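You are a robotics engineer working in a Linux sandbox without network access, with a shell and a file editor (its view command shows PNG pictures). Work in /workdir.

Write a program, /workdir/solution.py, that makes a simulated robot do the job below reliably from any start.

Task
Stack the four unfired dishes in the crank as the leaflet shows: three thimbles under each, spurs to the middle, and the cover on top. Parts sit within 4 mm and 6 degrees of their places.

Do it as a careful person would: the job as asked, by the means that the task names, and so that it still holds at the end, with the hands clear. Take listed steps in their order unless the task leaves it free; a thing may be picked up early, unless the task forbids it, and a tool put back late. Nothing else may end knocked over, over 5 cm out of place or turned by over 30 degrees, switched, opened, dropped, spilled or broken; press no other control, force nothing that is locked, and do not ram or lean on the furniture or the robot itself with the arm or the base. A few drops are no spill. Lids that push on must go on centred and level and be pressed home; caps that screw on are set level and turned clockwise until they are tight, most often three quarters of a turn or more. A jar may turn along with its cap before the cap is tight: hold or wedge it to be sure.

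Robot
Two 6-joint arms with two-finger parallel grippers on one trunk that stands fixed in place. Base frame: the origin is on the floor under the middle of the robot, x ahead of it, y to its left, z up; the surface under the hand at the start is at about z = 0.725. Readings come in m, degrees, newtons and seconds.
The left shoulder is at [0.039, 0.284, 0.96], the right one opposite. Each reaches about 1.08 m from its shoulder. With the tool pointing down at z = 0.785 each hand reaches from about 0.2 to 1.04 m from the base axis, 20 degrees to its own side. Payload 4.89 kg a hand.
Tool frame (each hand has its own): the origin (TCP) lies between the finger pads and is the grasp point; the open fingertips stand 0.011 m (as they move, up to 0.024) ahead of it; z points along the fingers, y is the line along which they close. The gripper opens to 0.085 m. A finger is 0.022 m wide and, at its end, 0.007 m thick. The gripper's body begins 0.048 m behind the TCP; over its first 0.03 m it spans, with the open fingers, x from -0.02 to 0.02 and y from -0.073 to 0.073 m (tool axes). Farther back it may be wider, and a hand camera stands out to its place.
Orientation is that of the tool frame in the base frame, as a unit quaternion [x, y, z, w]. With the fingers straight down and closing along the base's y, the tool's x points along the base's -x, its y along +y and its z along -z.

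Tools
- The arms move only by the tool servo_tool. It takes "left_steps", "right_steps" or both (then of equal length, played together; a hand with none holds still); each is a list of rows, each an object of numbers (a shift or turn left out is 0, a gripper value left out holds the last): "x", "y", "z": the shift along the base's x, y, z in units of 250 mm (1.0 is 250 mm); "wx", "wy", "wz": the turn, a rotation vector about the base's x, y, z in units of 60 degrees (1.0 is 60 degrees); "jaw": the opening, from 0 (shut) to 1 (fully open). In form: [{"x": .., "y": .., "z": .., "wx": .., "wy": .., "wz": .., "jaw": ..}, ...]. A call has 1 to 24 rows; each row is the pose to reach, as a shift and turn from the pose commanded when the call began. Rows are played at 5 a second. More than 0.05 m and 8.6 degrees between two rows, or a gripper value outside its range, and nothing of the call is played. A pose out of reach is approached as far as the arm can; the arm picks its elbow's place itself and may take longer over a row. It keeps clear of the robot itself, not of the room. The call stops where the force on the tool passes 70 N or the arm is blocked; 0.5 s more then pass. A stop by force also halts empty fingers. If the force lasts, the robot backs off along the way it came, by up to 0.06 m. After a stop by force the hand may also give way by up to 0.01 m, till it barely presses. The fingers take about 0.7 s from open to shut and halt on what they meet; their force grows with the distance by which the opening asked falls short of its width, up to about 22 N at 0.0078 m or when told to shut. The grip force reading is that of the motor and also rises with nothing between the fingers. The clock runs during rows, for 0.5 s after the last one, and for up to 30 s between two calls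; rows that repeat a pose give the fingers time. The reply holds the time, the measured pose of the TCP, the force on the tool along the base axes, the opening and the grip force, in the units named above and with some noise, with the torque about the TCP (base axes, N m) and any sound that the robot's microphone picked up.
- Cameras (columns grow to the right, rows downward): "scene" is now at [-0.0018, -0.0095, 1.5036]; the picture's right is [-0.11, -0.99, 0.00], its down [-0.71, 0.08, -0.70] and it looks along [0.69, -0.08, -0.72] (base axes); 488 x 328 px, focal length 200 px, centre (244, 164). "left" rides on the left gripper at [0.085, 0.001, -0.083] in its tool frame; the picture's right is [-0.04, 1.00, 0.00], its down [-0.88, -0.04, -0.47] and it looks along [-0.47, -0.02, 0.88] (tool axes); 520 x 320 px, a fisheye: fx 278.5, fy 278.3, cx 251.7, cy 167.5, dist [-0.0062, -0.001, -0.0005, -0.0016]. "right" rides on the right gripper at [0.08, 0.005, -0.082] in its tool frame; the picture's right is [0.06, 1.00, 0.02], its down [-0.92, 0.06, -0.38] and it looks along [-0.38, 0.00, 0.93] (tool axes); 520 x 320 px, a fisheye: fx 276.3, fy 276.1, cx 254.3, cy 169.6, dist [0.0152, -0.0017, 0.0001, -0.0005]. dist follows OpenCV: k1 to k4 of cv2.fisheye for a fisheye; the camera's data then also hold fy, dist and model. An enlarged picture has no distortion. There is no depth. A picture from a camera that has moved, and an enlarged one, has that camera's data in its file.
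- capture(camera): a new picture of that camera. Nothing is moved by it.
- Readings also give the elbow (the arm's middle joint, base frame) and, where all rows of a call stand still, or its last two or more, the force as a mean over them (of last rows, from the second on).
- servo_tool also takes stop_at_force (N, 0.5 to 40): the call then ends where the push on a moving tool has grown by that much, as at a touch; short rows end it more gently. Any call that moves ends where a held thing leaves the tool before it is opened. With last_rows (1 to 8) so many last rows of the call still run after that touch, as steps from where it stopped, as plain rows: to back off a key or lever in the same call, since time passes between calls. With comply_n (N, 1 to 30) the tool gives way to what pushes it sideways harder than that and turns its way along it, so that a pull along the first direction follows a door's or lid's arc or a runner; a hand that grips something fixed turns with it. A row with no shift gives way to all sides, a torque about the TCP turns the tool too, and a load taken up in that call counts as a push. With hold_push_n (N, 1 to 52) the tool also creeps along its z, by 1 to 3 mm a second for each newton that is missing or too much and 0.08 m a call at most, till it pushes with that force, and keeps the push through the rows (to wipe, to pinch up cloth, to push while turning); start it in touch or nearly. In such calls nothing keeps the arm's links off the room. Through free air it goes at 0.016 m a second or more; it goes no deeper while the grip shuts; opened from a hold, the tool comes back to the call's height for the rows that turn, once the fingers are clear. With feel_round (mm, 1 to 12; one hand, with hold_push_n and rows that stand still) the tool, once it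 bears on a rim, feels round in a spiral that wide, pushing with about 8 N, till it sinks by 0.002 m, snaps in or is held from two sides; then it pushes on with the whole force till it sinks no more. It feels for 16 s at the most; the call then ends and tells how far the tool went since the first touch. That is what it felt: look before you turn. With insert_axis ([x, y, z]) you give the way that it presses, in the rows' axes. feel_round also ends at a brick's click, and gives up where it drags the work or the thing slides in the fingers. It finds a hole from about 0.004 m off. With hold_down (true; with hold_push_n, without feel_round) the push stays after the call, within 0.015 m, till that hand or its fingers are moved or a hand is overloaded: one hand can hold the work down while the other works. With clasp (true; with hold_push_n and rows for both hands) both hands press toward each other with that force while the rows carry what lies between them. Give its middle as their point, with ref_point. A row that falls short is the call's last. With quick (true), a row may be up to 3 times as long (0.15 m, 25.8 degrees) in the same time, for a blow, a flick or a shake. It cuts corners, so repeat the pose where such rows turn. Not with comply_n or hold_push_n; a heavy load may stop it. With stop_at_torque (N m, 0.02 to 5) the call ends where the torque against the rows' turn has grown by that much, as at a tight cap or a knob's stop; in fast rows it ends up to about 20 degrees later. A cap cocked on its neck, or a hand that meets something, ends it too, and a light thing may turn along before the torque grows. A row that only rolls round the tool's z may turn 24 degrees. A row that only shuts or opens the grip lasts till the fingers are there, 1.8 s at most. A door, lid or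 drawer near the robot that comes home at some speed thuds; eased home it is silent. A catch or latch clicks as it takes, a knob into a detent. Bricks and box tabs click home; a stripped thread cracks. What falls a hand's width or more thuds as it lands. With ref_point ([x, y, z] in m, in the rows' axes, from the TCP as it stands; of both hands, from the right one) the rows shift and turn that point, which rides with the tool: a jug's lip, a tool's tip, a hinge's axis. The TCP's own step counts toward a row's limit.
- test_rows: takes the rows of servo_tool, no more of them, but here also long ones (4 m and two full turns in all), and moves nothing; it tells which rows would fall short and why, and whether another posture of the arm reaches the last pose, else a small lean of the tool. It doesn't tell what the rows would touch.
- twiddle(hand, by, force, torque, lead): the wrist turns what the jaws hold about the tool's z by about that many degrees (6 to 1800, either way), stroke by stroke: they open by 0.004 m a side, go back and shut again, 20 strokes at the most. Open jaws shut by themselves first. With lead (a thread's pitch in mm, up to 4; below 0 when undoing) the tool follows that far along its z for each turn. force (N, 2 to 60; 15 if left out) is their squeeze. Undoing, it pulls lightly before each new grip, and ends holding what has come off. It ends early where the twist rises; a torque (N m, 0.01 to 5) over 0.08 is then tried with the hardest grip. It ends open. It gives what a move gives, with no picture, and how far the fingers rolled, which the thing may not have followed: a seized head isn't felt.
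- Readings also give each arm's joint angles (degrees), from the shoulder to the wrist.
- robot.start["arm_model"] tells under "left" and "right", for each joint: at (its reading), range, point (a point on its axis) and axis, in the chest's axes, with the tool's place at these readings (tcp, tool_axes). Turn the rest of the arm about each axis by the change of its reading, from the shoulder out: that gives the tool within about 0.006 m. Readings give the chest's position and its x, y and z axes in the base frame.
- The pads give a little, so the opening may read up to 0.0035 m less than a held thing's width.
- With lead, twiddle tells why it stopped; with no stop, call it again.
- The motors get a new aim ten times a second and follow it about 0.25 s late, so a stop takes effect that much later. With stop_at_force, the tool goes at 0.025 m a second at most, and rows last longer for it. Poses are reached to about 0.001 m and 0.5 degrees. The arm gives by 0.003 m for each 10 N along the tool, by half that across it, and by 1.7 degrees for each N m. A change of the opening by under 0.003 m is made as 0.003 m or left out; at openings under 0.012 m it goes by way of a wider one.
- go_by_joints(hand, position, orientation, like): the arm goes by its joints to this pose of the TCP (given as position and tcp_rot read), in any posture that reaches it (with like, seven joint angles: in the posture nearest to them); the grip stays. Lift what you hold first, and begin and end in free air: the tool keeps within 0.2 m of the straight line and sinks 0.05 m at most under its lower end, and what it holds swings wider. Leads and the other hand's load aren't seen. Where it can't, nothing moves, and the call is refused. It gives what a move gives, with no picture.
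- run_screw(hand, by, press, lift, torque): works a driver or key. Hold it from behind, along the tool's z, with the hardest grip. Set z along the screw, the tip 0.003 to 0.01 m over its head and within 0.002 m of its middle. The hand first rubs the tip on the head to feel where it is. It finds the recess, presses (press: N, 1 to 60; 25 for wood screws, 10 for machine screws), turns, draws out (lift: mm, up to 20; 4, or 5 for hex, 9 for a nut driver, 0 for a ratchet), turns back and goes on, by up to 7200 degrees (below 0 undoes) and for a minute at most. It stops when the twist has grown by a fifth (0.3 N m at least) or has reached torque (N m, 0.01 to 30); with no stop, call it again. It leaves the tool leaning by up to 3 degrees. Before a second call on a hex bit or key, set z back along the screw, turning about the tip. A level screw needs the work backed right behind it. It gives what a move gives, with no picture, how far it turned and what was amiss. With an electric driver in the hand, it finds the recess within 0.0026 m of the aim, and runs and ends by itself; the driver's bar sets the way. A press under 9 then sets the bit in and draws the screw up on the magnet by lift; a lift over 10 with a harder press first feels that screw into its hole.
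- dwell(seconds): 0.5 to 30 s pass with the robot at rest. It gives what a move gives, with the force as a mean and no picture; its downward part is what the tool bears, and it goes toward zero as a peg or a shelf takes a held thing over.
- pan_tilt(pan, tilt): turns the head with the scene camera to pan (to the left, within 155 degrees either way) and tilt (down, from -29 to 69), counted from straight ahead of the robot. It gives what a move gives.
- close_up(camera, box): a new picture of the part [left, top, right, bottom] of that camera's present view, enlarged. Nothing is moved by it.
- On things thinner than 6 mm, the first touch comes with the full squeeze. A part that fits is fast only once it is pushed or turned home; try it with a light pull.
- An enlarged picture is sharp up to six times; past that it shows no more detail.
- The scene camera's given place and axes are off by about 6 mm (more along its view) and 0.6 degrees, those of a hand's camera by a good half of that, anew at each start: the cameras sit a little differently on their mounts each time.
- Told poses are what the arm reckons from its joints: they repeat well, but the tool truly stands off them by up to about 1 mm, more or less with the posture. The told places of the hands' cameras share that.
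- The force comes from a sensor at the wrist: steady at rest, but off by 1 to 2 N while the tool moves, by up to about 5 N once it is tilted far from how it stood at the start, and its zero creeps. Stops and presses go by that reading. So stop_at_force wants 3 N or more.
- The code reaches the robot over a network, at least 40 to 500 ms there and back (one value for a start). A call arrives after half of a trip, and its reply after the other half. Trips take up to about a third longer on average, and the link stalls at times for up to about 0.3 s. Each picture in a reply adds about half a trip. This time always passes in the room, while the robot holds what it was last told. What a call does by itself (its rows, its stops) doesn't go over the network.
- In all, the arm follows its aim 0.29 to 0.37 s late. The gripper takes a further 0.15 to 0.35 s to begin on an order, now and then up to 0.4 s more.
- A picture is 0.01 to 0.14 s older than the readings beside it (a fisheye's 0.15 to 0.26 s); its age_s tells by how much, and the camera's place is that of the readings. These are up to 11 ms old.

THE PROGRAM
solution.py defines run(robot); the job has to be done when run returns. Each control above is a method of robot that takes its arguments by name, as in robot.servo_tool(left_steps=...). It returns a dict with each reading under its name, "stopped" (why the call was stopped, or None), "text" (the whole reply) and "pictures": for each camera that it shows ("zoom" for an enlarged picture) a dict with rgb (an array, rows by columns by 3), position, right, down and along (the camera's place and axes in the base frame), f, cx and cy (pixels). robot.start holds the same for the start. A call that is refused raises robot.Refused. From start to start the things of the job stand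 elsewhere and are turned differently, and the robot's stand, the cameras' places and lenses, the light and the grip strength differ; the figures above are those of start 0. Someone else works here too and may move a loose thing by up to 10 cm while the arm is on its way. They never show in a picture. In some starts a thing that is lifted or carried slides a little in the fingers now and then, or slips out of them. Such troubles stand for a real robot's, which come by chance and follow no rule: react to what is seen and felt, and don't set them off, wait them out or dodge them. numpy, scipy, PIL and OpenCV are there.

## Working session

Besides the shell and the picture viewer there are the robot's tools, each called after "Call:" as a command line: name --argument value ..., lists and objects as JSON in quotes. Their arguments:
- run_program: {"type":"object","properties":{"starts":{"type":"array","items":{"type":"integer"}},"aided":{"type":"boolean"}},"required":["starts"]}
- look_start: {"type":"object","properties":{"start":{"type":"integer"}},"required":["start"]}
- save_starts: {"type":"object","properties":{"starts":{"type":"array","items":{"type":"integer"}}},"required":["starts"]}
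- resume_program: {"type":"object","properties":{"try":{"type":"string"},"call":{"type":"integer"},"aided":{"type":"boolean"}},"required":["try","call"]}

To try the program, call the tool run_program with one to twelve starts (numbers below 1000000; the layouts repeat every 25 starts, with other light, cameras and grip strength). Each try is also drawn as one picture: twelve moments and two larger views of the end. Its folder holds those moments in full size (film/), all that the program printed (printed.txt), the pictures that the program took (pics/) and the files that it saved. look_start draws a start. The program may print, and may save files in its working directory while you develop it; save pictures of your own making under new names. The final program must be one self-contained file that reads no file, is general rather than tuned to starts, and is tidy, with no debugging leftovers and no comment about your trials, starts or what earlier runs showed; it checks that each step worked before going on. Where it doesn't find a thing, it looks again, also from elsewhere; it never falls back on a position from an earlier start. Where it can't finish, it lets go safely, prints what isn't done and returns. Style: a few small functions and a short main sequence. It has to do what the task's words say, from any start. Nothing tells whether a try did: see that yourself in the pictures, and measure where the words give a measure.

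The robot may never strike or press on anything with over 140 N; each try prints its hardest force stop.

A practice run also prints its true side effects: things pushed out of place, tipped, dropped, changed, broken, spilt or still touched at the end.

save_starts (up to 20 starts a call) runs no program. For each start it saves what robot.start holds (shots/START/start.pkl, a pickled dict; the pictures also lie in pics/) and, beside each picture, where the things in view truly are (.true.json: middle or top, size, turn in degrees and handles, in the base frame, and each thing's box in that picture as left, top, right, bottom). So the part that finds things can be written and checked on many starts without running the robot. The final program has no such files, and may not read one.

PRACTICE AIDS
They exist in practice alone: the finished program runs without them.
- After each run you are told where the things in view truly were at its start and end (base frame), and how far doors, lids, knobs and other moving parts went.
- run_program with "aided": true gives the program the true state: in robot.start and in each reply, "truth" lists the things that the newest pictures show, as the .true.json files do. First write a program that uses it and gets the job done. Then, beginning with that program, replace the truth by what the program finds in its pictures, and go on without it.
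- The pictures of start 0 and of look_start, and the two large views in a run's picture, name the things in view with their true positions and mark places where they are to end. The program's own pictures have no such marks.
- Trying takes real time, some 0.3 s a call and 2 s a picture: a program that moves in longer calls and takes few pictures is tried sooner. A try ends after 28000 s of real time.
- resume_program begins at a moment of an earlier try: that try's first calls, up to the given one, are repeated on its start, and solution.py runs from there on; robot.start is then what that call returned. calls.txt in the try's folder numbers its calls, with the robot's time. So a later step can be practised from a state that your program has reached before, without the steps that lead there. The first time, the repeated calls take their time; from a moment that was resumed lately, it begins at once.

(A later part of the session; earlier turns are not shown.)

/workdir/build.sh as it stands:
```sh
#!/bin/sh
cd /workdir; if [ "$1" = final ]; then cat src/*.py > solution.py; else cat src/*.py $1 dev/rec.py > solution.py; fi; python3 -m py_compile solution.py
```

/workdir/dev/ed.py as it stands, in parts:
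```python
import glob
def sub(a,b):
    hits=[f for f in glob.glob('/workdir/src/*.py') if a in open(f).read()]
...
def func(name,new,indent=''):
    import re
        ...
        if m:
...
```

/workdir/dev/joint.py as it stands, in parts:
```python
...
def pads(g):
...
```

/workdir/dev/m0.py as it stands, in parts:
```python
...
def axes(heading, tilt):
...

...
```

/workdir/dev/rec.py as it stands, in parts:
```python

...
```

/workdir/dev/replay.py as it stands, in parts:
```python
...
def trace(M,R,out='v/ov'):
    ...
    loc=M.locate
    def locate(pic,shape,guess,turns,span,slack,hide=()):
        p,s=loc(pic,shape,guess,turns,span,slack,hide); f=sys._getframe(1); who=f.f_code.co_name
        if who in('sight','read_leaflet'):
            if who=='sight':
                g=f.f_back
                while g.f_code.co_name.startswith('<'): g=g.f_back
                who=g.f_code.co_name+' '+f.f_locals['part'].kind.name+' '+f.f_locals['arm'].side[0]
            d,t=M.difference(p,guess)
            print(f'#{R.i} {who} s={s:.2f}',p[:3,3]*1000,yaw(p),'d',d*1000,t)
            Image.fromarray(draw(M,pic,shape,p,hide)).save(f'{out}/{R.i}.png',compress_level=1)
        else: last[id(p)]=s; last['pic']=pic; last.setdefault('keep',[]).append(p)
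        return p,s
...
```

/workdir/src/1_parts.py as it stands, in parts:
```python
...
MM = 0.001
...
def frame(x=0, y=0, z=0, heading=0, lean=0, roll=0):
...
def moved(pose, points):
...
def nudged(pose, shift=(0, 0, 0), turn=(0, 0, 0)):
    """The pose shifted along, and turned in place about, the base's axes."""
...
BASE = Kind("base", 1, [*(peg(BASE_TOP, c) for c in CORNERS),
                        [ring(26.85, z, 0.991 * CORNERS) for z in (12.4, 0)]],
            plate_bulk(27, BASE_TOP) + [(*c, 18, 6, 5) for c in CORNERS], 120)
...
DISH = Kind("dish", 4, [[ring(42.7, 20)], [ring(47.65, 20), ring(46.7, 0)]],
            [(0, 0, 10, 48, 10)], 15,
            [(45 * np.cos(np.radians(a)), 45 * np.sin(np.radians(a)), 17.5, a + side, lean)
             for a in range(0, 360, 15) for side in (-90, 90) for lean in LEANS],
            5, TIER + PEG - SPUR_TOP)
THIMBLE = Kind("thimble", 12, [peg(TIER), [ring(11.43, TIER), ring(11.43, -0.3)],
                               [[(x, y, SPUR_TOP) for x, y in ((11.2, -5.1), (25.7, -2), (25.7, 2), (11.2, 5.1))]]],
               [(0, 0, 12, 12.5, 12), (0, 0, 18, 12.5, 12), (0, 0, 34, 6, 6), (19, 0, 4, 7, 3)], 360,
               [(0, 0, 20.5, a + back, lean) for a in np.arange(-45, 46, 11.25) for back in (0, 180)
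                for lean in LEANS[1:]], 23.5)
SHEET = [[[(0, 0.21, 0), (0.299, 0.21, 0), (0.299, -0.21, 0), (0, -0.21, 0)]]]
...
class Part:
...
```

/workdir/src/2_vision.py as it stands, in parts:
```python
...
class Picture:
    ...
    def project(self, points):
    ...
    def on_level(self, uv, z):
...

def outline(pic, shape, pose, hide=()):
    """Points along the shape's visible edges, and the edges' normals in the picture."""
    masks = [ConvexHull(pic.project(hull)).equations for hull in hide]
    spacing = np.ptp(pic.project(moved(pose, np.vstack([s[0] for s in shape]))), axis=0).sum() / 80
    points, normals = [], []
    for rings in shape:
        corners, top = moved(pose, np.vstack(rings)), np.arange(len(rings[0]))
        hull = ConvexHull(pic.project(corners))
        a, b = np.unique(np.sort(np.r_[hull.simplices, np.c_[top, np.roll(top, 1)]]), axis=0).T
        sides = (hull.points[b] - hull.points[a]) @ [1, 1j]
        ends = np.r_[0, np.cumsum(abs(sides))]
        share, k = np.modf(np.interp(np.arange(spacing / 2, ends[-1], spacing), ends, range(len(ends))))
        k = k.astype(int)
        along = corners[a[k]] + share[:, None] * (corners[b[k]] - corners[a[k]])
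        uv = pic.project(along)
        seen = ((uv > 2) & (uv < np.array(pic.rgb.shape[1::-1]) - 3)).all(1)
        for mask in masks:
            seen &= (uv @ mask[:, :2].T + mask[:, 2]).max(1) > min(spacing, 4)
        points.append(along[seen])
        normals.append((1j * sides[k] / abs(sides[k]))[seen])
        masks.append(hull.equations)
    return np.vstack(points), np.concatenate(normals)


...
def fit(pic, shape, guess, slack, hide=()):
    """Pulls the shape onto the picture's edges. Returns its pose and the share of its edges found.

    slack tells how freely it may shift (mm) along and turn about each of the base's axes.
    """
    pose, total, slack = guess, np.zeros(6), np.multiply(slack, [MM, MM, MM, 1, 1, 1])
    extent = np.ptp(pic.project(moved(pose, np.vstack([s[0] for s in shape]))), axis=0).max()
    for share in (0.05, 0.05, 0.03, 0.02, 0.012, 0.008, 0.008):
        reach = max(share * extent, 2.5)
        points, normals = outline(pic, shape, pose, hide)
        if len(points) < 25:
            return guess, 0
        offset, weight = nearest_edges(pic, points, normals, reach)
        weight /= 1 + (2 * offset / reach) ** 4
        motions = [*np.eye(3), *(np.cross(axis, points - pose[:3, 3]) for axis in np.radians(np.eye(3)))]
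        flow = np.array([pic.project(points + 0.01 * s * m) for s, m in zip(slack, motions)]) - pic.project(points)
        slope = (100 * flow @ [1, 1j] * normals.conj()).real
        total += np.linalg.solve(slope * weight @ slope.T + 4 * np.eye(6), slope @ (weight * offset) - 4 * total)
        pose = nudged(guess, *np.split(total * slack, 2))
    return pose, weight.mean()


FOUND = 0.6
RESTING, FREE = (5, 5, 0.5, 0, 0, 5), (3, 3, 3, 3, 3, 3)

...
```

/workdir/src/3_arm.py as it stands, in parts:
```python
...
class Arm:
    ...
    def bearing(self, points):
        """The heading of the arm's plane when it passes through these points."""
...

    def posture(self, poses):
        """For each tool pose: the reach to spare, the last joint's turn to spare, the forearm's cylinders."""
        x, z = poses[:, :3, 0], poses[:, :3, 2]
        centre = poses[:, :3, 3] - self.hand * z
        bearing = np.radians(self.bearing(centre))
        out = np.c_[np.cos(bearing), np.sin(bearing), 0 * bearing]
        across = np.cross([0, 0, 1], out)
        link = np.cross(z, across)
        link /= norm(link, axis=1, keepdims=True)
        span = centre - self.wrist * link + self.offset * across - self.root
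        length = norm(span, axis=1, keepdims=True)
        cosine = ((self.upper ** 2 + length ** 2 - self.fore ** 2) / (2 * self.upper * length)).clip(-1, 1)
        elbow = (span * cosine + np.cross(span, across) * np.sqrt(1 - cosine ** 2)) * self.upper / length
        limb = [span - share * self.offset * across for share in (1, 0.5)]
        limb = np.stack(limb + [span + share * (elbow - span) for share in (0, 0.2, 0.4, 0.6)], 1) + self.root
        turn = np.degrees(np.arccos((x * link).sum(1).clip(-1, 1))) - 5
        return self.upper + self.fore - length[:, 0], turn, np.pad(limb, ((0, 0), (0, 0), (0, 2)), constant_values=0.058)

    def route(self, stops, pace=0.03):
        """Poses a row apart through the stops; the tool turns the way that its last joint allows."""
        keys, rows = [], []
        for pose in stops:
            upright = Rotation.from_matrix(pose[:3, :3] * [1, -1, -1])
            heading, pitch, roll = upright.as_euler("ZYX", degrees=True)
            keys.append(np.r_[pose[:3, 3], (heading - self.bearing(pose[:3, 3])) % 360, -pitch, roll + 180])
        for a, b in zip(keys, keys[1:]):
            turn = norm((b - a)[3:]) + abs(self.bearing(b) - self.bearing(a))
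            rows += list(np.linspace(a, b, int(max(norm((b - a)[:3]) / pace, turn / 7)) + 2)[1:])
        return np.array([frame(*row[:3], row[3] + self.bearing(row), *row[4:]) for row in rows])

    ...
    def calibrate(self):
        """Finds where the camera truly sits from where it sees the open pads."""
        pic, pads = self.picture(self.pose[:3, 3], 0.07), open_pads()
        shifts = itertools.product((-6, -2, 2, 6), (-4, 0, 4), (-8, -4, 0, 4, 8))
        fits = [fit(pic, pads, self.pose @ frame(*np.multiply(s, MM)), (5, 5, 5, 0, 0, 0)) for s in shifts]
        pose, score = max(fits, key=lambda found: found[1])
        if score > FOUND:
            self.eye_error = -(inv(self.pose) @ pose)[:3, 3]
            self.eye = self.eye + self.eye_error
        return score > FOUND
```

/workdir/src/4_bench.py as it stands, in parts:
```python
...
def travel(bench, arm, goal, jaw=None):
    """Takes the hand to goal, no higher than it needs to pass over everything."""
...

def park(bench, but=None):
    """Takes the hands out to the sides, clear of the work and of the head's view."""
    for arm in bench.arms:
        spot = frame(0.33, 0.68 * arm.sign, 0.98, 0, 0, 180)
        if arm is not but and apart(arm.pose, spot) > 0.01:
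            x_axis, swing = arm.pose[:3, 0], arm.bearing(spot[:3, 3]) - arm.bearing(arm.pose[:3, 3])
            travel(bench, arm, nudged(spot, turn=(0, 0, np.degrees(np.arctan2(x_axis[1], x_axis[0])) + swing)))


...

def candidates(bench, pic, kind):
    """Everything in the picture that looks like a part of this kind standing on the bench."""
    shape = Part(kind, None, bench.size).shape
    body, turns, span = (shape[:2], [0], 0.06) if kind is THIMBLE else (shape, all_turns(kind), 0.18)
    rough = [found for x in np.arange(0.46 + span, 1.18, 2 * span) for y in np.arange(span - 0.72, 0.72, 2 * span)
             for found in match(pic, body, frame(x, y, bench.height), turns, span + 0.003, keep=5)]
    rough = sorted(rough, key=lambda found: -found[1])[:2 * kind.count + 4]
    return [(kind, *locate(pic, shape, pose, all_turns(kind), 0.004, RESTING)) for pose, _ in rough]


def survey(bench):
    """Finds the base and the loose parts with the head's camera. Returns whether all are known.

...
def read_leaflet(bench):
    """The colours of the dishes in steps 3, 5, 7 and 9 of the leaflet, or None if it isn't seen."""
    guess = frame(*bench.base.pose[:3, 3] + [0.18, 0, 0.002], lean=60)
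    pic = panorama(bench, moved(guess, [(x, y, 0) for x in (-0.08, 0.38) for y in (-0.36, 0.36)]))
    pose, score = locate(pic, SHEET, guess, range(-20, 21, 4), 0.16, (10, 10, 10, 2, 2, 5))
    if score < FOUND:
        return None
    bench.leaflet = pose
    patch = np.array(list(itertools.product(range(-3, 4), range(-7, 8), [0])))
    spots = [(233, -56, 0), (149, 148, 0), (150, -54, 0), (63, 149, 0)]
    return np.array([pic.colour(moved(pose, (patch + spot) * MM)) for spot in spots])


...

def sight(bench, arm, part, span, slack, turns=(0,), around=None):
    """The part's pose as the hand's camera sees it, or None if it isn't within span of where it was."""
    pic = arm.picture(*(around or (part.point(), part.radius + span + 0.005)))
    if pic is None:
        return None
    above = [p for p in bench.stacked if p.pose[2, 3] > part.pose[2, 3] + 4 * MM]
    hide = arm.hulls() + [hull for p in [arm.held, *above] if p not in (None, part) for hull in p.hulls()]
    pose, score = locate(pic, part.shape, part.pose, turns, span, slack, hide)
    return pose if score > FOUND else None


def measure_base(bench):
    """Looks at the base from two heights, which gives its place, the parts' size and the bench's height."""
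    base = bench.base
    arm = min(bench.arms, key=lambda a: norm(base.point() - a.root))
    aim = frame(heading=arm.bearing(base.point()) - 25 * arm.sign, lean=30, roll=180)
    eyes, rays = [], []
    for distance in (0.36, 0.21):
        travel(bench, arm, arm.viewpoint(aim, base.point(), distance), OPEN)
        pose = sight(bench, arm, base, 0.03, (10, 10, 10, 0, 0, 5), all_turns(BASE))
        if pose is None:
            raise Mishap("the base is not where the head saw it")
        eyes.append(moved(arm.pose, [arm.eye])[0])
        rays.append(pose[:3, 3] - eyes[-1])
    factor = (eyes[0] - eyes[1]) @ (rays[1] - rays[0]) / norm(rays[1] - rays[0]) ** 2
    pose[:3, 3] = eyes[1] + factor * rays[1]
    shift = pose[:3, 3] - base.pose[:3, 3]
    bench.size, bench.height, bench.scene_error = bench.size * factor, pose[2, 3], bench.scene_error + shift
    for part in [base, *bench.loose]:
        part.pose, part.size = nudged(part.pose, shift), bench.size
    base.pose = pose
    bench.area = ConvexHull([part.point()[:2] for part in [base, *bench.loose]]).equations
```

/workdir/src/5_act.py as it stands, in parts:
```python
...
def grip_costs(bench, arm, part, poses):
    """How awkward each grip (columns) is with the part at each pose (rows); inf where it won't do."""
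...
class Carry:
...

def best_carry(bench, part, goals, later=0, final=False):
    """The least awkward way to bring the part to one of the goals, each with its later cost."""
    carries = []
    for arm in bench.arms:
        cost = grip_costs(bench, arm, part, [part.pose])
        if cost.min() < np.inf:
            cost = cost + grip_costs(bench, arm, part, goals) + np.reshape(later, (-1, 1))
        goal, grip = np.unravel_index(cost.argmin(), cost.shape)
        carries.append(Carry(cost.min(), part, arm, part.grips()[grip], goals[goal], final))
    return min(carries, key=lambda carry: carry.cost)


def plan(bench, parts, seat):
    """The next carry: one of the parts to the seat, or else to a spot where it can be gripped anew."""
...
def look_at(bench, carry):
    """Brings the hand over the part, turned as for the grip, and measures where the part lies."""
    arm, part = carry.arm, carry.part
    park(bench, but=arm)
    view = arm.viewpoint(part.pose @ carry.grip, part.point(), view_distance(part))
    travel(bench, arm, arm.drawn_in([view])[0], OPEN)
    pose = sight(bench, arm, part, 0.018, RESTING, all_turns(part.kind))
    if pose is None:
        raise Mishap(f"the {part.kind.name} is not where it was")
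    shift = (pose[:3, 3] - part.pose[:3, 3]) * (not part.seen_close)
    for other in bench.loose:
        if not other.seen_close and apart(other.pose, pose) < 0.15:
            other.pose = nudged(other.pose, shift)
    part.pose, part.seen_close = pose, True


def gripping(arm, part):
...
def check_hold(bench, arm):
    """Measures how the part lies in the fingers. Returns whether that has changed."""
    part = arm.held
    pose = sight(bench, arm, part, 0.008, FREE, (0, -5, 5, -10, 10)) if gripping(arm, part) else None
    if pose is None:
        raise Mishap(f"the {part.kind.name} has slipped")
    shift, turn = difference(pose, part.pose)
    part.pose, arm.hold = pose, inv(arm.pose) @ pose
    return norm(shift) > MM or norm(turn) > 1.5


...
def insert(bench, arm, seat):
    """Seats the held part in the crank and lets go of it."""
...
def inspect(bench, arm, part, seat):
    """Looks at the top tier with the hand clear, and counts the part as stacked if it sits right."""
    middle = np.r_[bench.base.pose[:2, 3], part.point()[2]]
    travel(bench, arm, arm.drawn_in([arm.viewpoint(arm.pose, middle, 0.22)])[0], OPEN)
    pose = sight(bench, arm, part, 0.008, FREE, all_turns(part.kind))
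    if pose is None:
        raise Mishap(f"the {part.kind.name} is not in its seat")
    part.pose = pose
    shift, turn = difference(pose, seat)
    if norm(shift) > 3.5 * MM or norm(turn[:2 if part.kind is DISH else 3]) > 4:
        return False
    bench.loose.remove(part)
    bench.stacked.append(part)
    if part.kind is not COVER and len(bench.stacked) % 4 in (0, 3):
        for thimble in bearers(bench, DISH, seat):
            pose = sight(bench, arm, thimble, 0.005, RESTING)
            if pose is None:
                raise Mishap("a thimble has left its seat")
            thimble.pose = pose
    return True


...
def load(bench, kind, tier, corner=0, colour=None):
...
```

```bash
cd /workdir; python3 dev/replay.py 011_start0 | tail -70
```

```text
calib True [ 4.  -0.   1.7]
calib True [-4.1  2.2  1. ]
#15 survey True b0.67 d0.80 c0.78 d0.77 d0.77 d0.75 t0.78 t0.78 t0.78 t0.76 t0.76 t0.74 t0.72 t0.69 t0.68 t0.67 t0.65 t0.65
#20 read_leaflet s=0.93 [1011.8 -124.   735.4] 1.0 d [-35.1 -84.6   8.8] [ 1.  -0.5  2.7]
order [[-15.0, 3.0, 12.0], [42.0, -12.0, -31.0], [6.0, 3.0, -9.0], [25.0, 13.0, -37.0]]
#24 measure_base base r s=0.85 [869.9 -43.  719.6] -8.3 d [ 3.  -3.5 -5. ] [ 0.   0.  -0.3]
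#26 measure_base base r s=0.87 [869.9 -43.2 721.1] -8.2 d [ 3.1 -3.7 -3.5] [ 0.   0.  -0.2]
size 0.9902 height 0.7233
#32 look_at thimble l s=0.87 [871.9 130.  724.1] -120.0 d [1.  0.1 0.4] [0.  0.  0.2]
== #32 n=0 thimble left cost 5.2 final True rel 146.2 lean 25 head 26.2->-42.0 goal [929.6 -52.  736.1] 171.8
#34 pick thimble l s=0.26 [875.5 132.3 724.3] -123.0 d [3.6 2.3 0.3] [ 0.   0.  -2.9]
!! #34 MISHAP the thimble is not where it was
#45 survey True b0.00 c0.86 d0.85 d0.83 d0.80 d0.79 t0.84 t0.80 t0.80 t0.77 t0.77 t0.76 t0.71 t0.69 t0.69 t0.69 t0.67 t0.65
#48 look_at thimble l s=0.84 [871.7 129.6 723.7] -119.9 d [-0.2 -0.9  0.4] [0.  0.  0.5]
== #48 n=0 thimble left cost 5.2 final True rel 146.2 lean 25 head 26.3->-42.0 goal [929.6 -52.  736.1] 171.8
#50 pick thimble l s=0.39 [872.5 130.1 724.3] -120.8 d [0.9 0.6 0.6] [ 0.   0.  -0.9]
!! #50 MISHAP the thimble is not where it was
#61 survey True b0.00 c0.86 d0.85 d0.83 d0.79 d0.79 t0.84 t0.80 t0.80 t0.77 t0.77 t0.77 t0.71 t0.71 t0.70 t0.69 t0.67 t0.66
#64 look_at thimble l s=0.88 [871.8 129.9 723.6] -119.9 d [ 0.  -0.6  0.2] [0.  0.  0.5]
== #64 n=0 thimble left cost 5.2 final True rel 146.2 lean 25 head 26.3->-42.0 goal [929.6 -52.  736.1] 171.8
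#66 pick thimble l s=0.69 [871.8 129.6 723.5] -119.8 d [-0.1 -0.3 -0.1] [0.  0.  0.1]
#73 check_hold thimble l s=0.79 [896.8 -21.9 762.5] -178.4 d [1.  0.1 0.7] [-0.4 -1.1  9.8]
#74 take_aim base l s=0.91 [869.1 -42.7 723.4] -8.0 d [-0.6  0.7  0.1] [0.  0.  0.2]
#78 check_hold thimble l s=0.74 [928.9 -51.4 749. ] 172.8 d [-0.1 -0.5 -0.4] [-0.1  0.2  0.6]
  #79 t=194.2 l [925.1 -46.1 770.9] F [-1.2, -0.2, 0.5] w 0.0231 stopped in row 11 (left hand): TOUCH
  lower 1.2 F [-1.2, -0.2, 0.5] w 0.0231
#83 inspect thimble l s=0.59 [928.6 -51.2 735. ] 149.7 d [-0.6  0.2 -2.3] [ -1.1   1.3 -23.1]
!! #83 MISHAP the thimble is not in its seat
END the thimble is not in its seat
```

```bash
cd /workdir && python3 mont.py v/m.png 3 1 v/ov/{32,34,50,66,73,74,78,83}.png; python3 dev/replay.py 011_start0 -v | tail -32
```

```text
  #49 t=120.1 l [865.8 127.3 797.9] F [-0.2, -0.3, 0.5] w 0.0403 
#50 pick thimble l s=0.39 [872.5 130.1 724.3] -120.8 d [0.9 0.6 0.6] [ 0.   0.  -0.9]
!! #50 MISHAP the thimble is not where it was
  #51 t=126.6 l [606.8 394.9 979.5] F [-0.9, -0.6, -1.0] w 0.0403 
  #52 t=131.4 l [329.7 679.8 979.8] F [-0.3, -0.7, -0.1] w 0.0403 
#61 survey True b0.00 c0.86 d0.85 d0.83 d0.79 d0.79 t0.84 t0.80 t0.80 t0.77 t0.77 t0.77 t0.71 t0.71 t0.70 t0.69 t0.67 t0.66
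  #62 t=149.8 l [676.1 295.4 980.3] F [0.4, -0.7, 0.6] w 0.0853 
  #63 t=154.4 l [840.9 112.  806.4] F [-0.6, -0.7, 0.3] w 0.0853 
#64 look_at thimble l s=0.88 [871.8 129.9 723.6] -119.9 d [ 0.  -0.6  0.2] [0.  0.  0.5]
== #64 n=0 thimble left cost 5.2 final True rel 146.2 lean 25 head 26.3->-42.0 goal [929.6 -52.  736.1] 171.8
  #65 t=158.0 l [866.3 127.3 797.4] F [-1.2, -0.1, 0.0] w 0.0407 
#66 pick thimble l s=0.69 [871.8 129.6 723.5] -119.8 d [-0.1 -0.3 -0.1] [0.  0.  0.1]
  #67 t=161.9 l [865.9 127.  757.2] F [-0.7, 0.0, 0.8] w 0.0407 
  #68 t=164.5 l [865.9 127.  757.2] F [-0.7, 0.0, 0.9] w 0.0231 
  #69 t=167.0 l [865.7 127.  807.1] F [0.4, 0.2, 0.2] w 0.0231 
  #70 t=172.8 l [727.3 126.3 807.4] F [-1.3, 0.1, -1.2] w 0.0231 
  #71 t=178.6 l [830.8  44.1 807.3] F [-1.9, 0.6, -1.5] w 0.0231 
  #72 t=183.2 l [891.2 -17.4 795.5] F [-1.1, 0.1, -0.2] w 0.0231 
#73 check_hold thimble l s=0.79 [896.8 -21.9 762.5] -178.4 d [1.  0.1 0.7] [-0.4 -1.1  9.8]
#74 take_aim base l s=0.91 [869.1 -42.7 723.4] -8.0 d [-0.6  0.7  0.1] [0.  0.  0.2]
  #75 t=186.7 l [925.  -46.1 795.2] F [-1.3, 0.0, -0.5] w 0.0231 
  #76 t=188.7 l [924.9 -45.8 788.1] F [-1.1, -0.4, 0.3] w 0.0231 
  #77 t=190.4 l [924.8 -46.  782.6] F [-1.0, -0.5, -0.3] w 0.0231 
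#78 check_hold thimble l s=0.74 [928.9 -51.4 749. ] 172.8 d [-0.1 -0.5 -0.4] [-0.1  0.2  0.6]
  #79 t=194.2 l [925.1 -46.1 770.9] F [-1.2, -0.2, 0.5] w 0.0231 stopped in row 11 (left hand): TOUCH
  lower 1.2 F [-1.2, -0.2, 0.5] w 0.0231
  #80 t=196.7 l [925.1 -46.1 770.9] F [-1.9, 0.1, 0.2] w 0.0403 
  #81 t=199.1 l [925.1 -46.1 820.8] F [-1.1, -0.3, -0.8] w 0.0403 
  #82 t=201.9 l [847.1 -20.6 860.5] F [-0.3, -0.1, -0.5] w 0.0853 
#83 inspect thimble l s=0.59 [928.6 -51.2 735. ] 149.7 d [-0.6  0.2 -2.3] [ -1.1   1.3 -23.1]
!! #83 MISHAP the thimble is not in its seat
END the thimble is not in its seat
```

View /workdir/v/m.png

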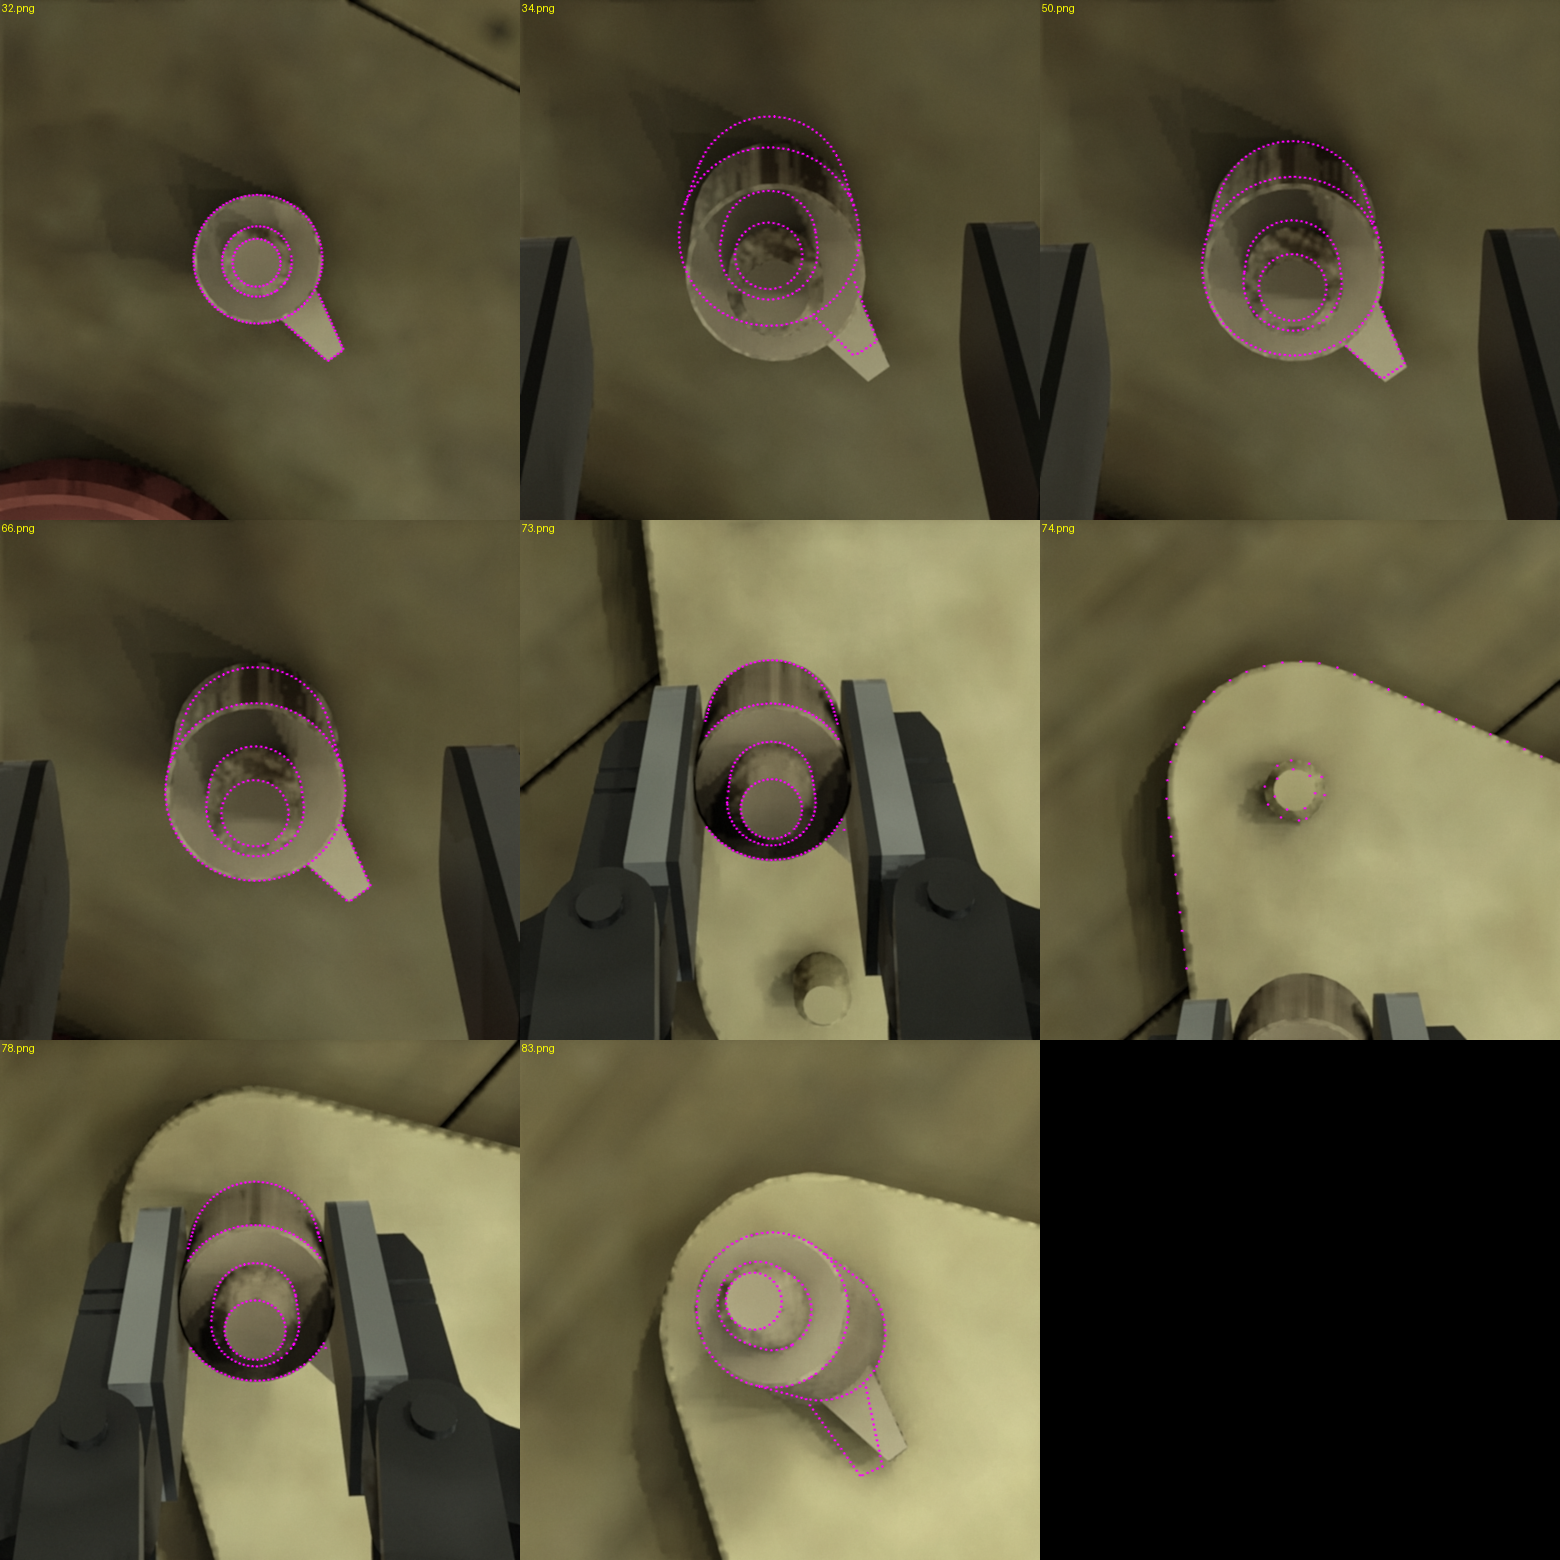

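```bash
cd /workdir && python3 -c "
import pickle
s,l=pickle.load(open('runs/011_start0/log.pkl','rb'))
print(l[-1][2].get('truth')); print(l[-2][2].get('truth'))
"; cat runs/011_start0/calls.txt | head -50
```

```text
[{'name': 'crank base', 'centre': [0.885, -0.045, 0.736], 'size': [0.157, 0.143, 0.022], 'yaw': -98.0, 'tilt': 0, 'foot_top_z': [0.725, 0.747]}, {'name': 'kiln thimble', 'centre': [0.743, 0.292, 0.745], 'size': [0.037, 0.024, 0.039], 'yaw': 29.0, 'tilt': 0, 'foot_top_z': [0.725, 0.764]}, {'name': 'kiln thimble', 'centre': [0.647, -0.206, 0.745], 'size': [0.037, 0.024, 0.039], 'yaw': 61.0, 'tilt': 0, 'foot_top_z': [0.725, 0.764]}, {'name': 'kiln thimble', 'centre': [0.659, 0.307, 0.745], 'size': [0.037, 0.024, 0.039], 'yaw': 138.0, 'tilt': 0, 'foot_top_z': [0.725, 0.764]}, {'name': 'unfired dish', 'centre': [0.856, -0.267, 0.735], 'size': [0.094, 0.093, 0.02], 'yaw': 152.0, 'tilt': 0, 'foot_top_z': [0.725, 0.745]}, {'name': 'kiln thimble', 'centre': [0.741, -0.379, 0.745], 'size': [0.037, 0.024, 0.039], 'yaw': -63.0, 'tilt': 0, 'foot_top_z': [0.725, 0.764]}, {'name': 'kiln thimble', 'centre': [0.682, 0.214, 0.745], 'size': [0.037, 0.024, 0.039], 'yaw': 69.0, 'tilt': 0, 'foot_top_z': [0.725, 0.764]}, {'name': 'kiln thimble', 'centre': [0.746, -0.323, 0.745], 'size': [0.037, 0.024, 0.039], 'yaw': -176.0, 'tilt': 0, 'foot_top_z': [0.725, 0.764]}, {'name': 'unfired dish', 'centre': [0.775, 0.13, 0.735], 'size': [0.094, 0.093, 0.02], 'yaw': -131.0, 'tilt': 0, 'foot_top_z': [0.725, 0.745]}, {'name': 'kiln thimble', 'centre': [0.65, 0.134, 0.745], 'size': [0.037, 0.024, 0.039], 'yaw': 22.0, 'tilt': 0, 'foot_top_z': [0.725, 0.764]}, {'name': 'kiln thimble', 'centre': [0.704, -0.43, 0.745], 'size': [0.037, 0.024, 0.039], 'yaw': 176.0, 'tilt': 0, 'foot_top_z': [0.725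, 0.764]}, {'name': 'kiln thimble', 'centre': [0.629, 0.071, 0.745], 'size': [0.037, 0.024, 0.039], 'yaw': 67.0, 'tilt': 0, 'foot_top_z': [0.725, 0.764]}, {'name': 'unfired dish', 'centre': [0.985, 0.31, 0.735], 'size': [0.094, 0.093, 0.02], 'yaw': 25.0, 'tilt': 0, 'foot_top_z': [0.725, 0.745]}, {'name': 'kiln thimble', 'centre': [0.65, -0.333, 0.745], 'size': [0.037, 0.024, 0.039], 'yaw': -163.0, 'tilt': 0, 'foot_top_z': [0.725, 0.764]}, {'name': 'kiln thimble', 'centre': [0.923, -0.049, 0.758], 'size': [0.037, 0.024, 0.039], 'yaw': 163.0, 'tilt': 0, 'foot_top_z': [0.738, 0.777]}, {'name': 'kiln thimble', 'centre': [0.768, -0.236, 0.745], 'size': [0.037, 0.024, 0.039], 'yaw': 126.0, 'tilt': 0, 'foot_top_z': [0.725, 0.764]}]
[{'name': 'crank base', 'centre': [0.885, -0.045, 0.736], 'size': [0.157, 0.143, 0.022], 'yaw': -98.0, 'tilt': 0, 'foot_top_z': [0.725, 0.747]}, {'name': 'kiln thimble', 'centre': [0.743, 0.292, 0.745], 'size': [0.037, 0.024, 0.039], 'yaw': 29.0, 'tilt': 0, 'foot_top_z': [0.725, 0.764]}, {'name': 'kiln thimble', 'centre': [0.647, -0.206, 0.745], 'size': [0.037, 0.024, 0.039], 'yaw': 61.0, 'tilt': 0, 'foot_top_z': [0.725, 0.764]}, {'name': 'kiln thimble', 'centre': [0.659, 0.307, 0.745], 'size': [0.037, 0.024, 0.039], 'yaw': 138.0, 'tilt': 0, 'foot_top_z': [0.725, 0.764]}, {'name': 'unfired dish', 'centre': [0.856, -0.267, 0.735], 'size': [0.094, 0.093, 0.02], 'yaw': 152.0, 'tilt': 0, 'foot_top_z': [0.725, 0.745]}, {'name': 'kiln thimble', 'centre': [0.741, -0.379, 0.745], 'size': [0.037, 0.024, 0.039], 'yaw': -63.0, 'tilt': 0, 'foot_top_z': [0.725, 0.764]}, {'name': 'kiln thimble', 'centre': [0.682, 0.214, 0.745], 'size': [0.037, 0.024, 0.039], 'yaw': 69.0, 'tilt': 0, 'foot_top_z': [0.725, 0.764]}, {'name': 'kiln thimble', 'centre': [0.746, -0.323, 0.745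], 'size': [0.037, 0.024, 0.039], 'yaw': -176.0, 'tilt': 0, 'foot_top_z': [0.725, 0.764]}, {'name': 'unfired dish', 'centre': [0.775, 0.13, 0.735], 'size': [0.094, 0.093, 0.02], 'yaw': -131.0, 'tilt': 0, 'foot_top_z': [0.725, 0.745]}, {'name': 'kiln thimble', 'centre': [0.65, 0.134, 0.745], 'size': [0.037, 0.024, 0.039], 'yaw': 22.0, 'tilt': 0, 'foot_top_z': [0.725, 0.764]}, {'name': 'kiln thimble', 'centre': [0.704, -0.43, 0.745], 'size': [0.037, 0.024, 0.039], 'yaw': 176.0, 'tilt': 0, 'foot_top_z': [0.725, 0.764]}, {'name': 'kiln thimble', 'centre': [0.629, 0.071, 0.745], 'size': [0.037, 0.024, 0.039], 'yaw': 67.0, 'tilt': 0, 'foot_top_z': [0.725, 0.764]}, {'name': 'unfired dish', 'centre': [0.985, 0.31, 0.735], 'size': [0.094, 0.093, 0.02], 'yaw': 25.0, 'tilt': 0, 'foot_top_z': [0.725, 0.745]}, {'name': 'kiln thimble', 'centre': [0.65, -0.333, 0.745], 'size': [0.037, 0.024, 0.039], 'yaw': -163.0, 'tilt': 0, 'foot_top_z': [0.725, 0.764]}, {'name': 'kiln thimble', 'centre': [0.923, -0.049, 0.758], 'size': [0.037, 0.024, 0.039], 'yaw': 163.0, 'tilt': 0, 'foot_top_z': [0.738, 0.777]}, {'name': 'kiln thimble', 'centre': [0.768, -0.236, 0.745], 'size': [0.037, 0.024, 0.039], 'yaw': 126.0, 'tilt': 0, 'foot_top_z': [0.725, 0.764]}]
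1 0.3 s close_up
2 1.4 s close_up
3 8.1 s servo_tool
4 9.7 s servo_tool
5 15.7 s servo_tool
6 17.3 s servo_tool
7 17.7 s capture
8 18.3 s close_up
9 18.9 s close_up
10 19.6 s close_up
11 20.3 s close_up
12 20.9 s close_up
13 21.5 s close_up
14 22.2 s close_up
15 22.8 s close_up
16 30.0 s capture
17 30.7 s close_up
18 31.3 s close_up
19 32.0 s close_up
20 32.6 s close_up
21 38.7 s servo_tool
22 44.6 s servo_tool
23 47.8 s servo_tool
24 48.1 s close_up
25 51.2 s servo_tool
26 51.7 s close_up
27 57.8 s servo_tool
28 62.4 s servo_tool
29 68.2 s servo_tool
30 74.1 s servo_tool
31 77.9 s servo_tool
32 78.3 s close_up
33 81.7 s servo_tool
34 82.1 s close_up
35 88.2 s servo_tool
36 93.1 s servo_tool
37 93.5 s capture
38 94.1 s close_up
39 94.8 s close_up
40 95.4 s close_up
41 96.1 s close_up
42 96.8 s close_up
43 97.5 s close_up
44 98.1 s close_up
45 98.7 s close_up
46 111.8 s servo_tool
47 116.5 s servo_tool
48 116.9 s close_up
49 120.1 s servo_tool
50 120.5 s close_up
```

```bash
cd /workdir && cat > /tmp/e.py <<'EOF'
import sys; sys.path.insert(0,'dev')
from ed import *
func('match','''
def match(pic, shape, guesses, span, hide=(), detail=56, keep=3):
    """The best (pose, score) pairs that lie within span of one of the guesses, on its level."""
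    corners = moved(np.array(guesses), np.vstack([r for solid in shape for r in solid]))
    middle = corners.mean((0, 1))
    radius = norm(corners - middle, axis=2).max()
    pixel = max(radius / detail, norm(middle - pic.position) / pic.f)
    half = int(1.7 * radius / pixel)
    plan = pic.plan(middle, span + (half + 1) * pixel, pixel)
    field = plan.edge / (abs(plan.edge) + plan.grain)
    field = cv2.GaussianBlur(np.dstack([field.real, field.imag]).astype(np.float32), (0, 0), 0.7)
    scores = []
    for guess in guesses:
        points, normals = outline(plan, shape, guess, hide)
        u, v = np.rint(plan.project(points) - plan.project(middle) + half).astype(int).clip(0, 2 * half).T
        template = np.zeros((2 * half + 1, 2 * half + 1, 2), np.float32)
        np.add.at(template, (v, u), np.c_[(normals ** 2).real, (normals ** 2).imag] / max(len(u), 25))
        scores.append(cv2.matchTemplate(field, template, cv2.TM_CCORR))
    scores = np.array(scores)
    peaks = sorted(np.argwhere(scores == ndimage.maximum_filter(scores, (3, 9, 9))), key=lambda p: -scores[tuple(p)])
    return [(nudged(guesses[k], plan.on_level((u + half, v + half), middle[2]) - middle), scores[k, v, u])
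            for k, v, u in peaks[:keep]]
''')
sub('''    slack tells how freely it may shift (mm) along and turn about each of the base's axes.
    """
    pose, total, slack = guess, np.zeros(6), np.multiply(slack, [MM, MM, MM, 1, 1, 1])
''','''    Each row of slack is a way it may move: a likely shift (mm) along and turn about the base's axes.
    """
    pose, total, slack = guess, np.zeros(6), slack * [MM, MM, MM, 1, 1, 1]
''')
sub('''        motions = [*np.eye(3), *(np.cross(axis, points - pose[:3, 3]) for axis in np.radians(np.eye(3)))]
        flow = np.array([pic.project(points + 0.01 * s * m) for s, m in zip(slack, motions)]) - pic.project(points)
''','''        motions = slack[:, None, :3] + np.cross(np.radians(slack[:, None, 3:]), points - pose[:3, 3])
        flow = pic.project(points + 0.01 * motions) - pic.project(points)
''')
sub("np.split(total * slack, 2)","np.split(total @ slack, 2)")
sub("(0.05, 0.05, 0.03, 0.02, 0.012, 0.008, 0.008)","(0.03, 0.024, 0.018, 0.012, 0.008, 0.008)")
sub("RESTING, FREE = (5, 5, 0.5, 0, 0, 5), (3, 3, 3, 3, 3, 3)","RESTING, FREE = np.diag([5, 5, 0.5, 0, 0, 5]), np.diag([3, 3, 3, 3, 3, 3])")
sub("    spacing = np.ptp(pic.project(moved(pose, np.vstack([s[0] for s in shape]))), axis=0).sum() / 80","    spacing = min(extent(pic, shape, pose) / 45, 6)")
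sub("""    extent = np.ptp(pic.project(moved(pose, np.vstack([s[0] for s in shape]))), axis=0).max()
""","")
sub("max(share * extent, 2.5)","max(share * extent(pic, shape, pose), 2.5)")
sub('''def outline(''','''def extent(pic, shape, pose):
    return np.ptp(pic.project(moved(pose, np.vstack([solid[0] for solid in shape]))), axis=0).max()


def outline(''')
func('all_turns','''
def all_turns(kind, pose):
    turns = {DISH: [0], THIMBLE: range(0, 360, 4)}.get(kind, range(-60, 60, 3))
    return [pose @ frame(heading=turn) for turn in turns]
''')
func('locate','''
def locate(pic, shape, guesses, span, slack, hide=()):
    fits = [fit(pic, shape, pose, slack, hide) for pose, _ in match(pic, shape, guesses, span, hide)]
    return max(fits, key=lambda found: found[1])
''')
sub("(5, 5, 5, 0, 0, 0))","np.diag([5, 5, 5, 0, 0, 0]))")
func('candidates','''
def candidates(bench, pic, kind):
    """Everything in the picture that looks like a part of this kind standing on the bench."""
    shape, rough = Part(kind, None, bench.size).shape, []
    span = 0.06 if kind is THIMBLE else 0.18
    for x, y in itertools.product(np.arange(0.46 + span, 1.18, 2 * span), np.arange(span - 0.72, 0.72, 2 * span)):
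        guesses = all_turns(kind, frame(x, y, bench.height))
        body = (shape[:2], guesses[:1]) if kind is THIMBLE else (shape, guesses)
        rough += match(pic, *body, span + 0.003, detail=28, keep=5)
    rough = sorted(rough, key=lambda found: -found[1])[:2 * kind.count + 4]
    return [(kind, *locate(pic, shape, all_turns(kind, pose), 0.004, RESTING)) for pose, _ in rough]
''')
sub("locate(pic, SHEET, guess, range(-20, 21, 4), 0.16, (10, 10, 10, 2, 2, 5))","locate(pic, SHEET, guesses, 0.16, np.diag([10, 10, 10, 2, 2, 5]))")
sub("    pose, score = locate(pic, SHEET","    guesses = [nudged(guess, turn=(0, 0, turn)) for turn in range(-20, 21, 2)]\n    pose, score = locate(pic, SHEET")
sub("def sight(bench, arm, part, span, slack, turns=(0,), around=None):","def sight(bench, arm, part, span, slack, guesses=None, around=None):")
sub("locate(pic, part.shape, part.pose, turns, span, slack, hide)\n    return pose if score > FOUND else None","locate(pic, part.shape, guesses or [part.pose], span, slack, hide)\n    return pose if score > SEEN else None")
sub("FOUND = 0.6","FOUND, SEEN = 0.6, 0.45")
sub("(10, 10, 10, 0, 0, 5), all_turns(BASE))","np.diag([10, 10, 10, 0, 0, 5]), all_turns(BASE, base.pose))")
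sub("RESTING, all_turns(part.kind))","RESTING, all_turns(part.kind, part.pose))")
sub("FREE, all_turns(part.kind))","FREE, all_turns(part.kind, part.pose))")
sub('''    pose = sight(bench, arm, part, 0.008, FREE, (0, -5, 5, -10, 10)) if gripping(arm, part) else None
''','''    pads = arm.pose @ frame(z=15 * MM)
    swung = [pads @ frame(lean=swing) @ inv(pads) @ part.pose for swing in range(-20, 21, 4)]
    slack = np.diag([3, 1, 3, 1, 5, 1]) @ np.kron(np.eye(2), pads[:3, :3].T)
    pose = sight(bench, arm, part, 0.008, slack, swung) if gripping(arm, part) else None
''')
EOF
python3 /tmp/e.py && sed -i 's/def locate(pic,shape,guess,turns,span,slack,hide=()):/def locate(pic,shape,guesses,span,slack,hide=()):/; s/p,s=loc(pic,shape,guess,turns,span,slack,hide); f=sys._getframe(1)/p,s=loc(pic,shape,guesses,span,slack,hide); f=sys._getframe(1); guess=f.f_locals["part"].pose if "part" in f.f_locals else guesses[len(guesses)\/\/2]/' dev/replay.py && time python3 dev/replay.py 011_start0 -n
```

```text
calib True [ 4.  -0.   1.7]
calib True [-4.1  2.2  1. ]
#15 survey True b0.66 d0.80 c0.78 d0.77 d0.77 d0.75 t0.78 t0.78 t0.78 t0.77 t0.76 t0.75 t0.72 t0.68 t0.68 t0.67 t0.66 t0.65
#20 read_leaflet s=0.94 [1011.6 -124.   735.5] 0.9 d [-35.2 -84.6   8.8] [ 1.  -0.4  2.7]
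order [[-15.0, 3.0, 12.0], [42.0, -12.0, -30.0], [5.0, 4.0, -9.0], [24.0, 13.0, -37.0]]
#24 measure_base base r s=0.85 [869.9 -43.  719.6] -8.2 d [ 3.1 -3.6 -5. ] [ 0.   0.  -0.3]
#26 measure_base base r s=0.86 [869.9 -43.2 721.1] -8.2 d [ 3.1 -3.8 -3.5] [ 0.   0.  -0.3]
size 0.9904 height 0.7233
#32 look_at thimble l s=0.87 [872. 130. 724.] -120.0 d [1.  0.1 0.4] [0.  0.  0.1]
== #32 n=0 thimble left cost 5.2 final True rel 146.2 lean 25 head 26.2->-42.0 goal [929.6 -52.  736. ] 171.8
#34 pick thimble l s=0.69 [871.6 129.7 723.8] -119.9 d [-0.3 -0.3 -0.1] [0.  0.  0.2]
!! #35 MISHAP something is in the way of the fingers at the thimble
END something is in the way of the fingers at the thimble
real	0m14.497s
user	0m14.596s
sys	0m0.284s
```

```bash
cd /workdir && cat > /tmp/e.py <<'EOF'
import sys; sys.path.insert(0,'dev')
from ed import *
sub('''    def posture(self, poses):''','''    def twist(self, poses):
        """How far the tool's heading is from the arm's; the last joint can't pass through 0 or 360."""
        return (np.degrees(np.arctan2(poses[..., 1, 0], poses[..., 0, 0])) - self.bearing(poses[..., :3, 3])) % 360

    def posture(self, poses):''')
sub('''            upright = Rotation.from_matrix(pose[:3, :3] * [1, -1, -1])
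            heading, pitch, roll = upright.as_euler("ZYX", degrees=True)
            keys.append(np.r_[pose[:3, 3], (heading - self.bearing(pose[:3, 3])) % 360, -pitch, roll + 180])
''','''            _, pitch, roll = Rotation.from_matrix(pose[:3, :3] * [1, -1, -1]).as_euler("ZYX", degrees=True)
            keys.append(np.r_[pose[:3, 3], self.twist(pose), -pitch, roll + 180])
''')
func('best_carry','''
def best_carry(bench, part, goals, later=0, final=False):
    """The least awkward way to bring the part to one of the goals, each with its later cost."""
    carries, grips = [], part.grips()
    for arm in bench.arms:
        cost = grip_costs(bench, arm, part, [part.pose])
        if cost.min() < np.inf:
            swing = abs(arm.twist(np.array(goals)[:, None] @ grips) - arm.twist(part.pose @ grips))
            cost = cost + grip_costs(bench, arm, part, goals) + swing / 150 + np.reshape(later, (-1, 1))
        goal, grip = np.unravel_index(cost.argmin(), cost.shape)
        carries.append(Carry(cost.min(), part, arm, grips[grip], goals[goal], final))
    return min(carries, key=lambda carry: carry.cost)
''')
func('park','''
def park(bench, but=None):
    """Takes the hands out to the sides, clear of the work and of the head's view."""
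    for arm in bench.arms:
        spot = np.array([0.33, 0.68 * arm.sign, 0.98])
        if arm is not but and norm(arm.pose[:3, 3] - spot) > 0.02:
            travel(bench, arm, frame(*spot, arm.bearing(spot) + arm.twist(arm.pose), 0, 180))
''')
EOF
python3 /tmp/e.py && ./build.sh
```

```text
(no output)
```

Call:
run_program --starts '[0]' --aided true

```text
start 0: the program ran to its end; ended at 99 s after 40 calls; force stops 0; side effects: thimble is still touched; picture: runs/012_start0/film.png
truly, at the start (base frame, m): crank base middle [0.885, -0.045, 0.736], turned -98.0 degrees; kiln thimble middle [0.743, 0.292, 0.745], turned 29.0 degrees; kiln thimble middle [0.647, -0.206, 0.745], turned 61.0 degrees; kiln thimble middle [0.659, 0.307, 0.745], turned 138.0 degrees; unfired dish middle [0.856, -0.267, 0.735], turned 152.0 degrees; kiln thimble middle [0.741, -0.379, 0.745], turned -63.0 degrees; kiln thimble middle [0.682, 0.214, 0.745], turned 69.0 degrees; kiln thimble middle [0.746, -0.323, 0.745], turned -176.0 degrees; unfired dish middle [0.775, 0.13, 0.735], turned -131.0 degrees; kiln thimble middle [0.65, 0.134, 0.745], turned 22.0 degrees; kiln thimble middle [0.704, -0.43, 0.745], turned 176.0 degrees; kiln thimble middle [0.629, 0.071, 0.745], turned 67.0 degrees; unfired dish middle [0.985, 0.31, 0.735], turned 25.0 degrees; kiln thimble middle [0.65, -0.333, 0.745], turned -163.0 degrees; kiln thimble middle [0.869, 0.125, 0.745], turned -120.0 degrees; kiln thimble middle [0.768, -0.236, 0.745], turned 126.0 degrees
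truly, at the end (base frame, m): crank base middle [0.885, -0.045, 0.736], turned -98.0 degrees; kiln thimble middle [0.743, 0.292, 0.745], turned 29.0 degrees; kiln thimble middle [0.647, -0.206, 0.745], turned 61.0 degrees; kiln thimble middle [0.659, 0.307, 0.745], turned 138.0 degrees; unfired dish middle [0.856, -0.267, 0.735], turned 152.0 degrees; kiln thimble middle [0.741, -0.379, 0.745], turned -63.0 degrees; kiln thimble middle [0.682, 0.214, 0.745], turned 69.0 degrees; kiln thimble middle [0.746, -0.323, 0.745], turned -176.0 degrees; unfired dish middle [0.775, 0.13, 0.735], turned -131.0 degrees; kiln thimble middle [0.65, 0.134, 0.745], turned 22.0 degrees; kiln thimble middle [0.704, -0.43, 0.745], turned 176.0 degrees; kiln thimble middle [0.629, 0.071, 0.745], turned 67.0 degrees; unfired dish middle [0.985, 0.31, 0.735], turned 25.0 degrees; kiln thimble middle [0.65, -0.333, 0.745], turned -163.0 degrees; kiln thimble middle [0.879, -0.045, 0.783], turned 172.0 degrees; kiln thimble middle [0.768, -0.236, 0.745], turned 126.0 degrees
EXC TypeError("can't multiply sequence by non-int of type 'list'") ['run:903', 'load:886', 'try_load:875', 'insert:833', 'take_aim:815', 'sight:621', 'locate:283', 'fit:257']
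```

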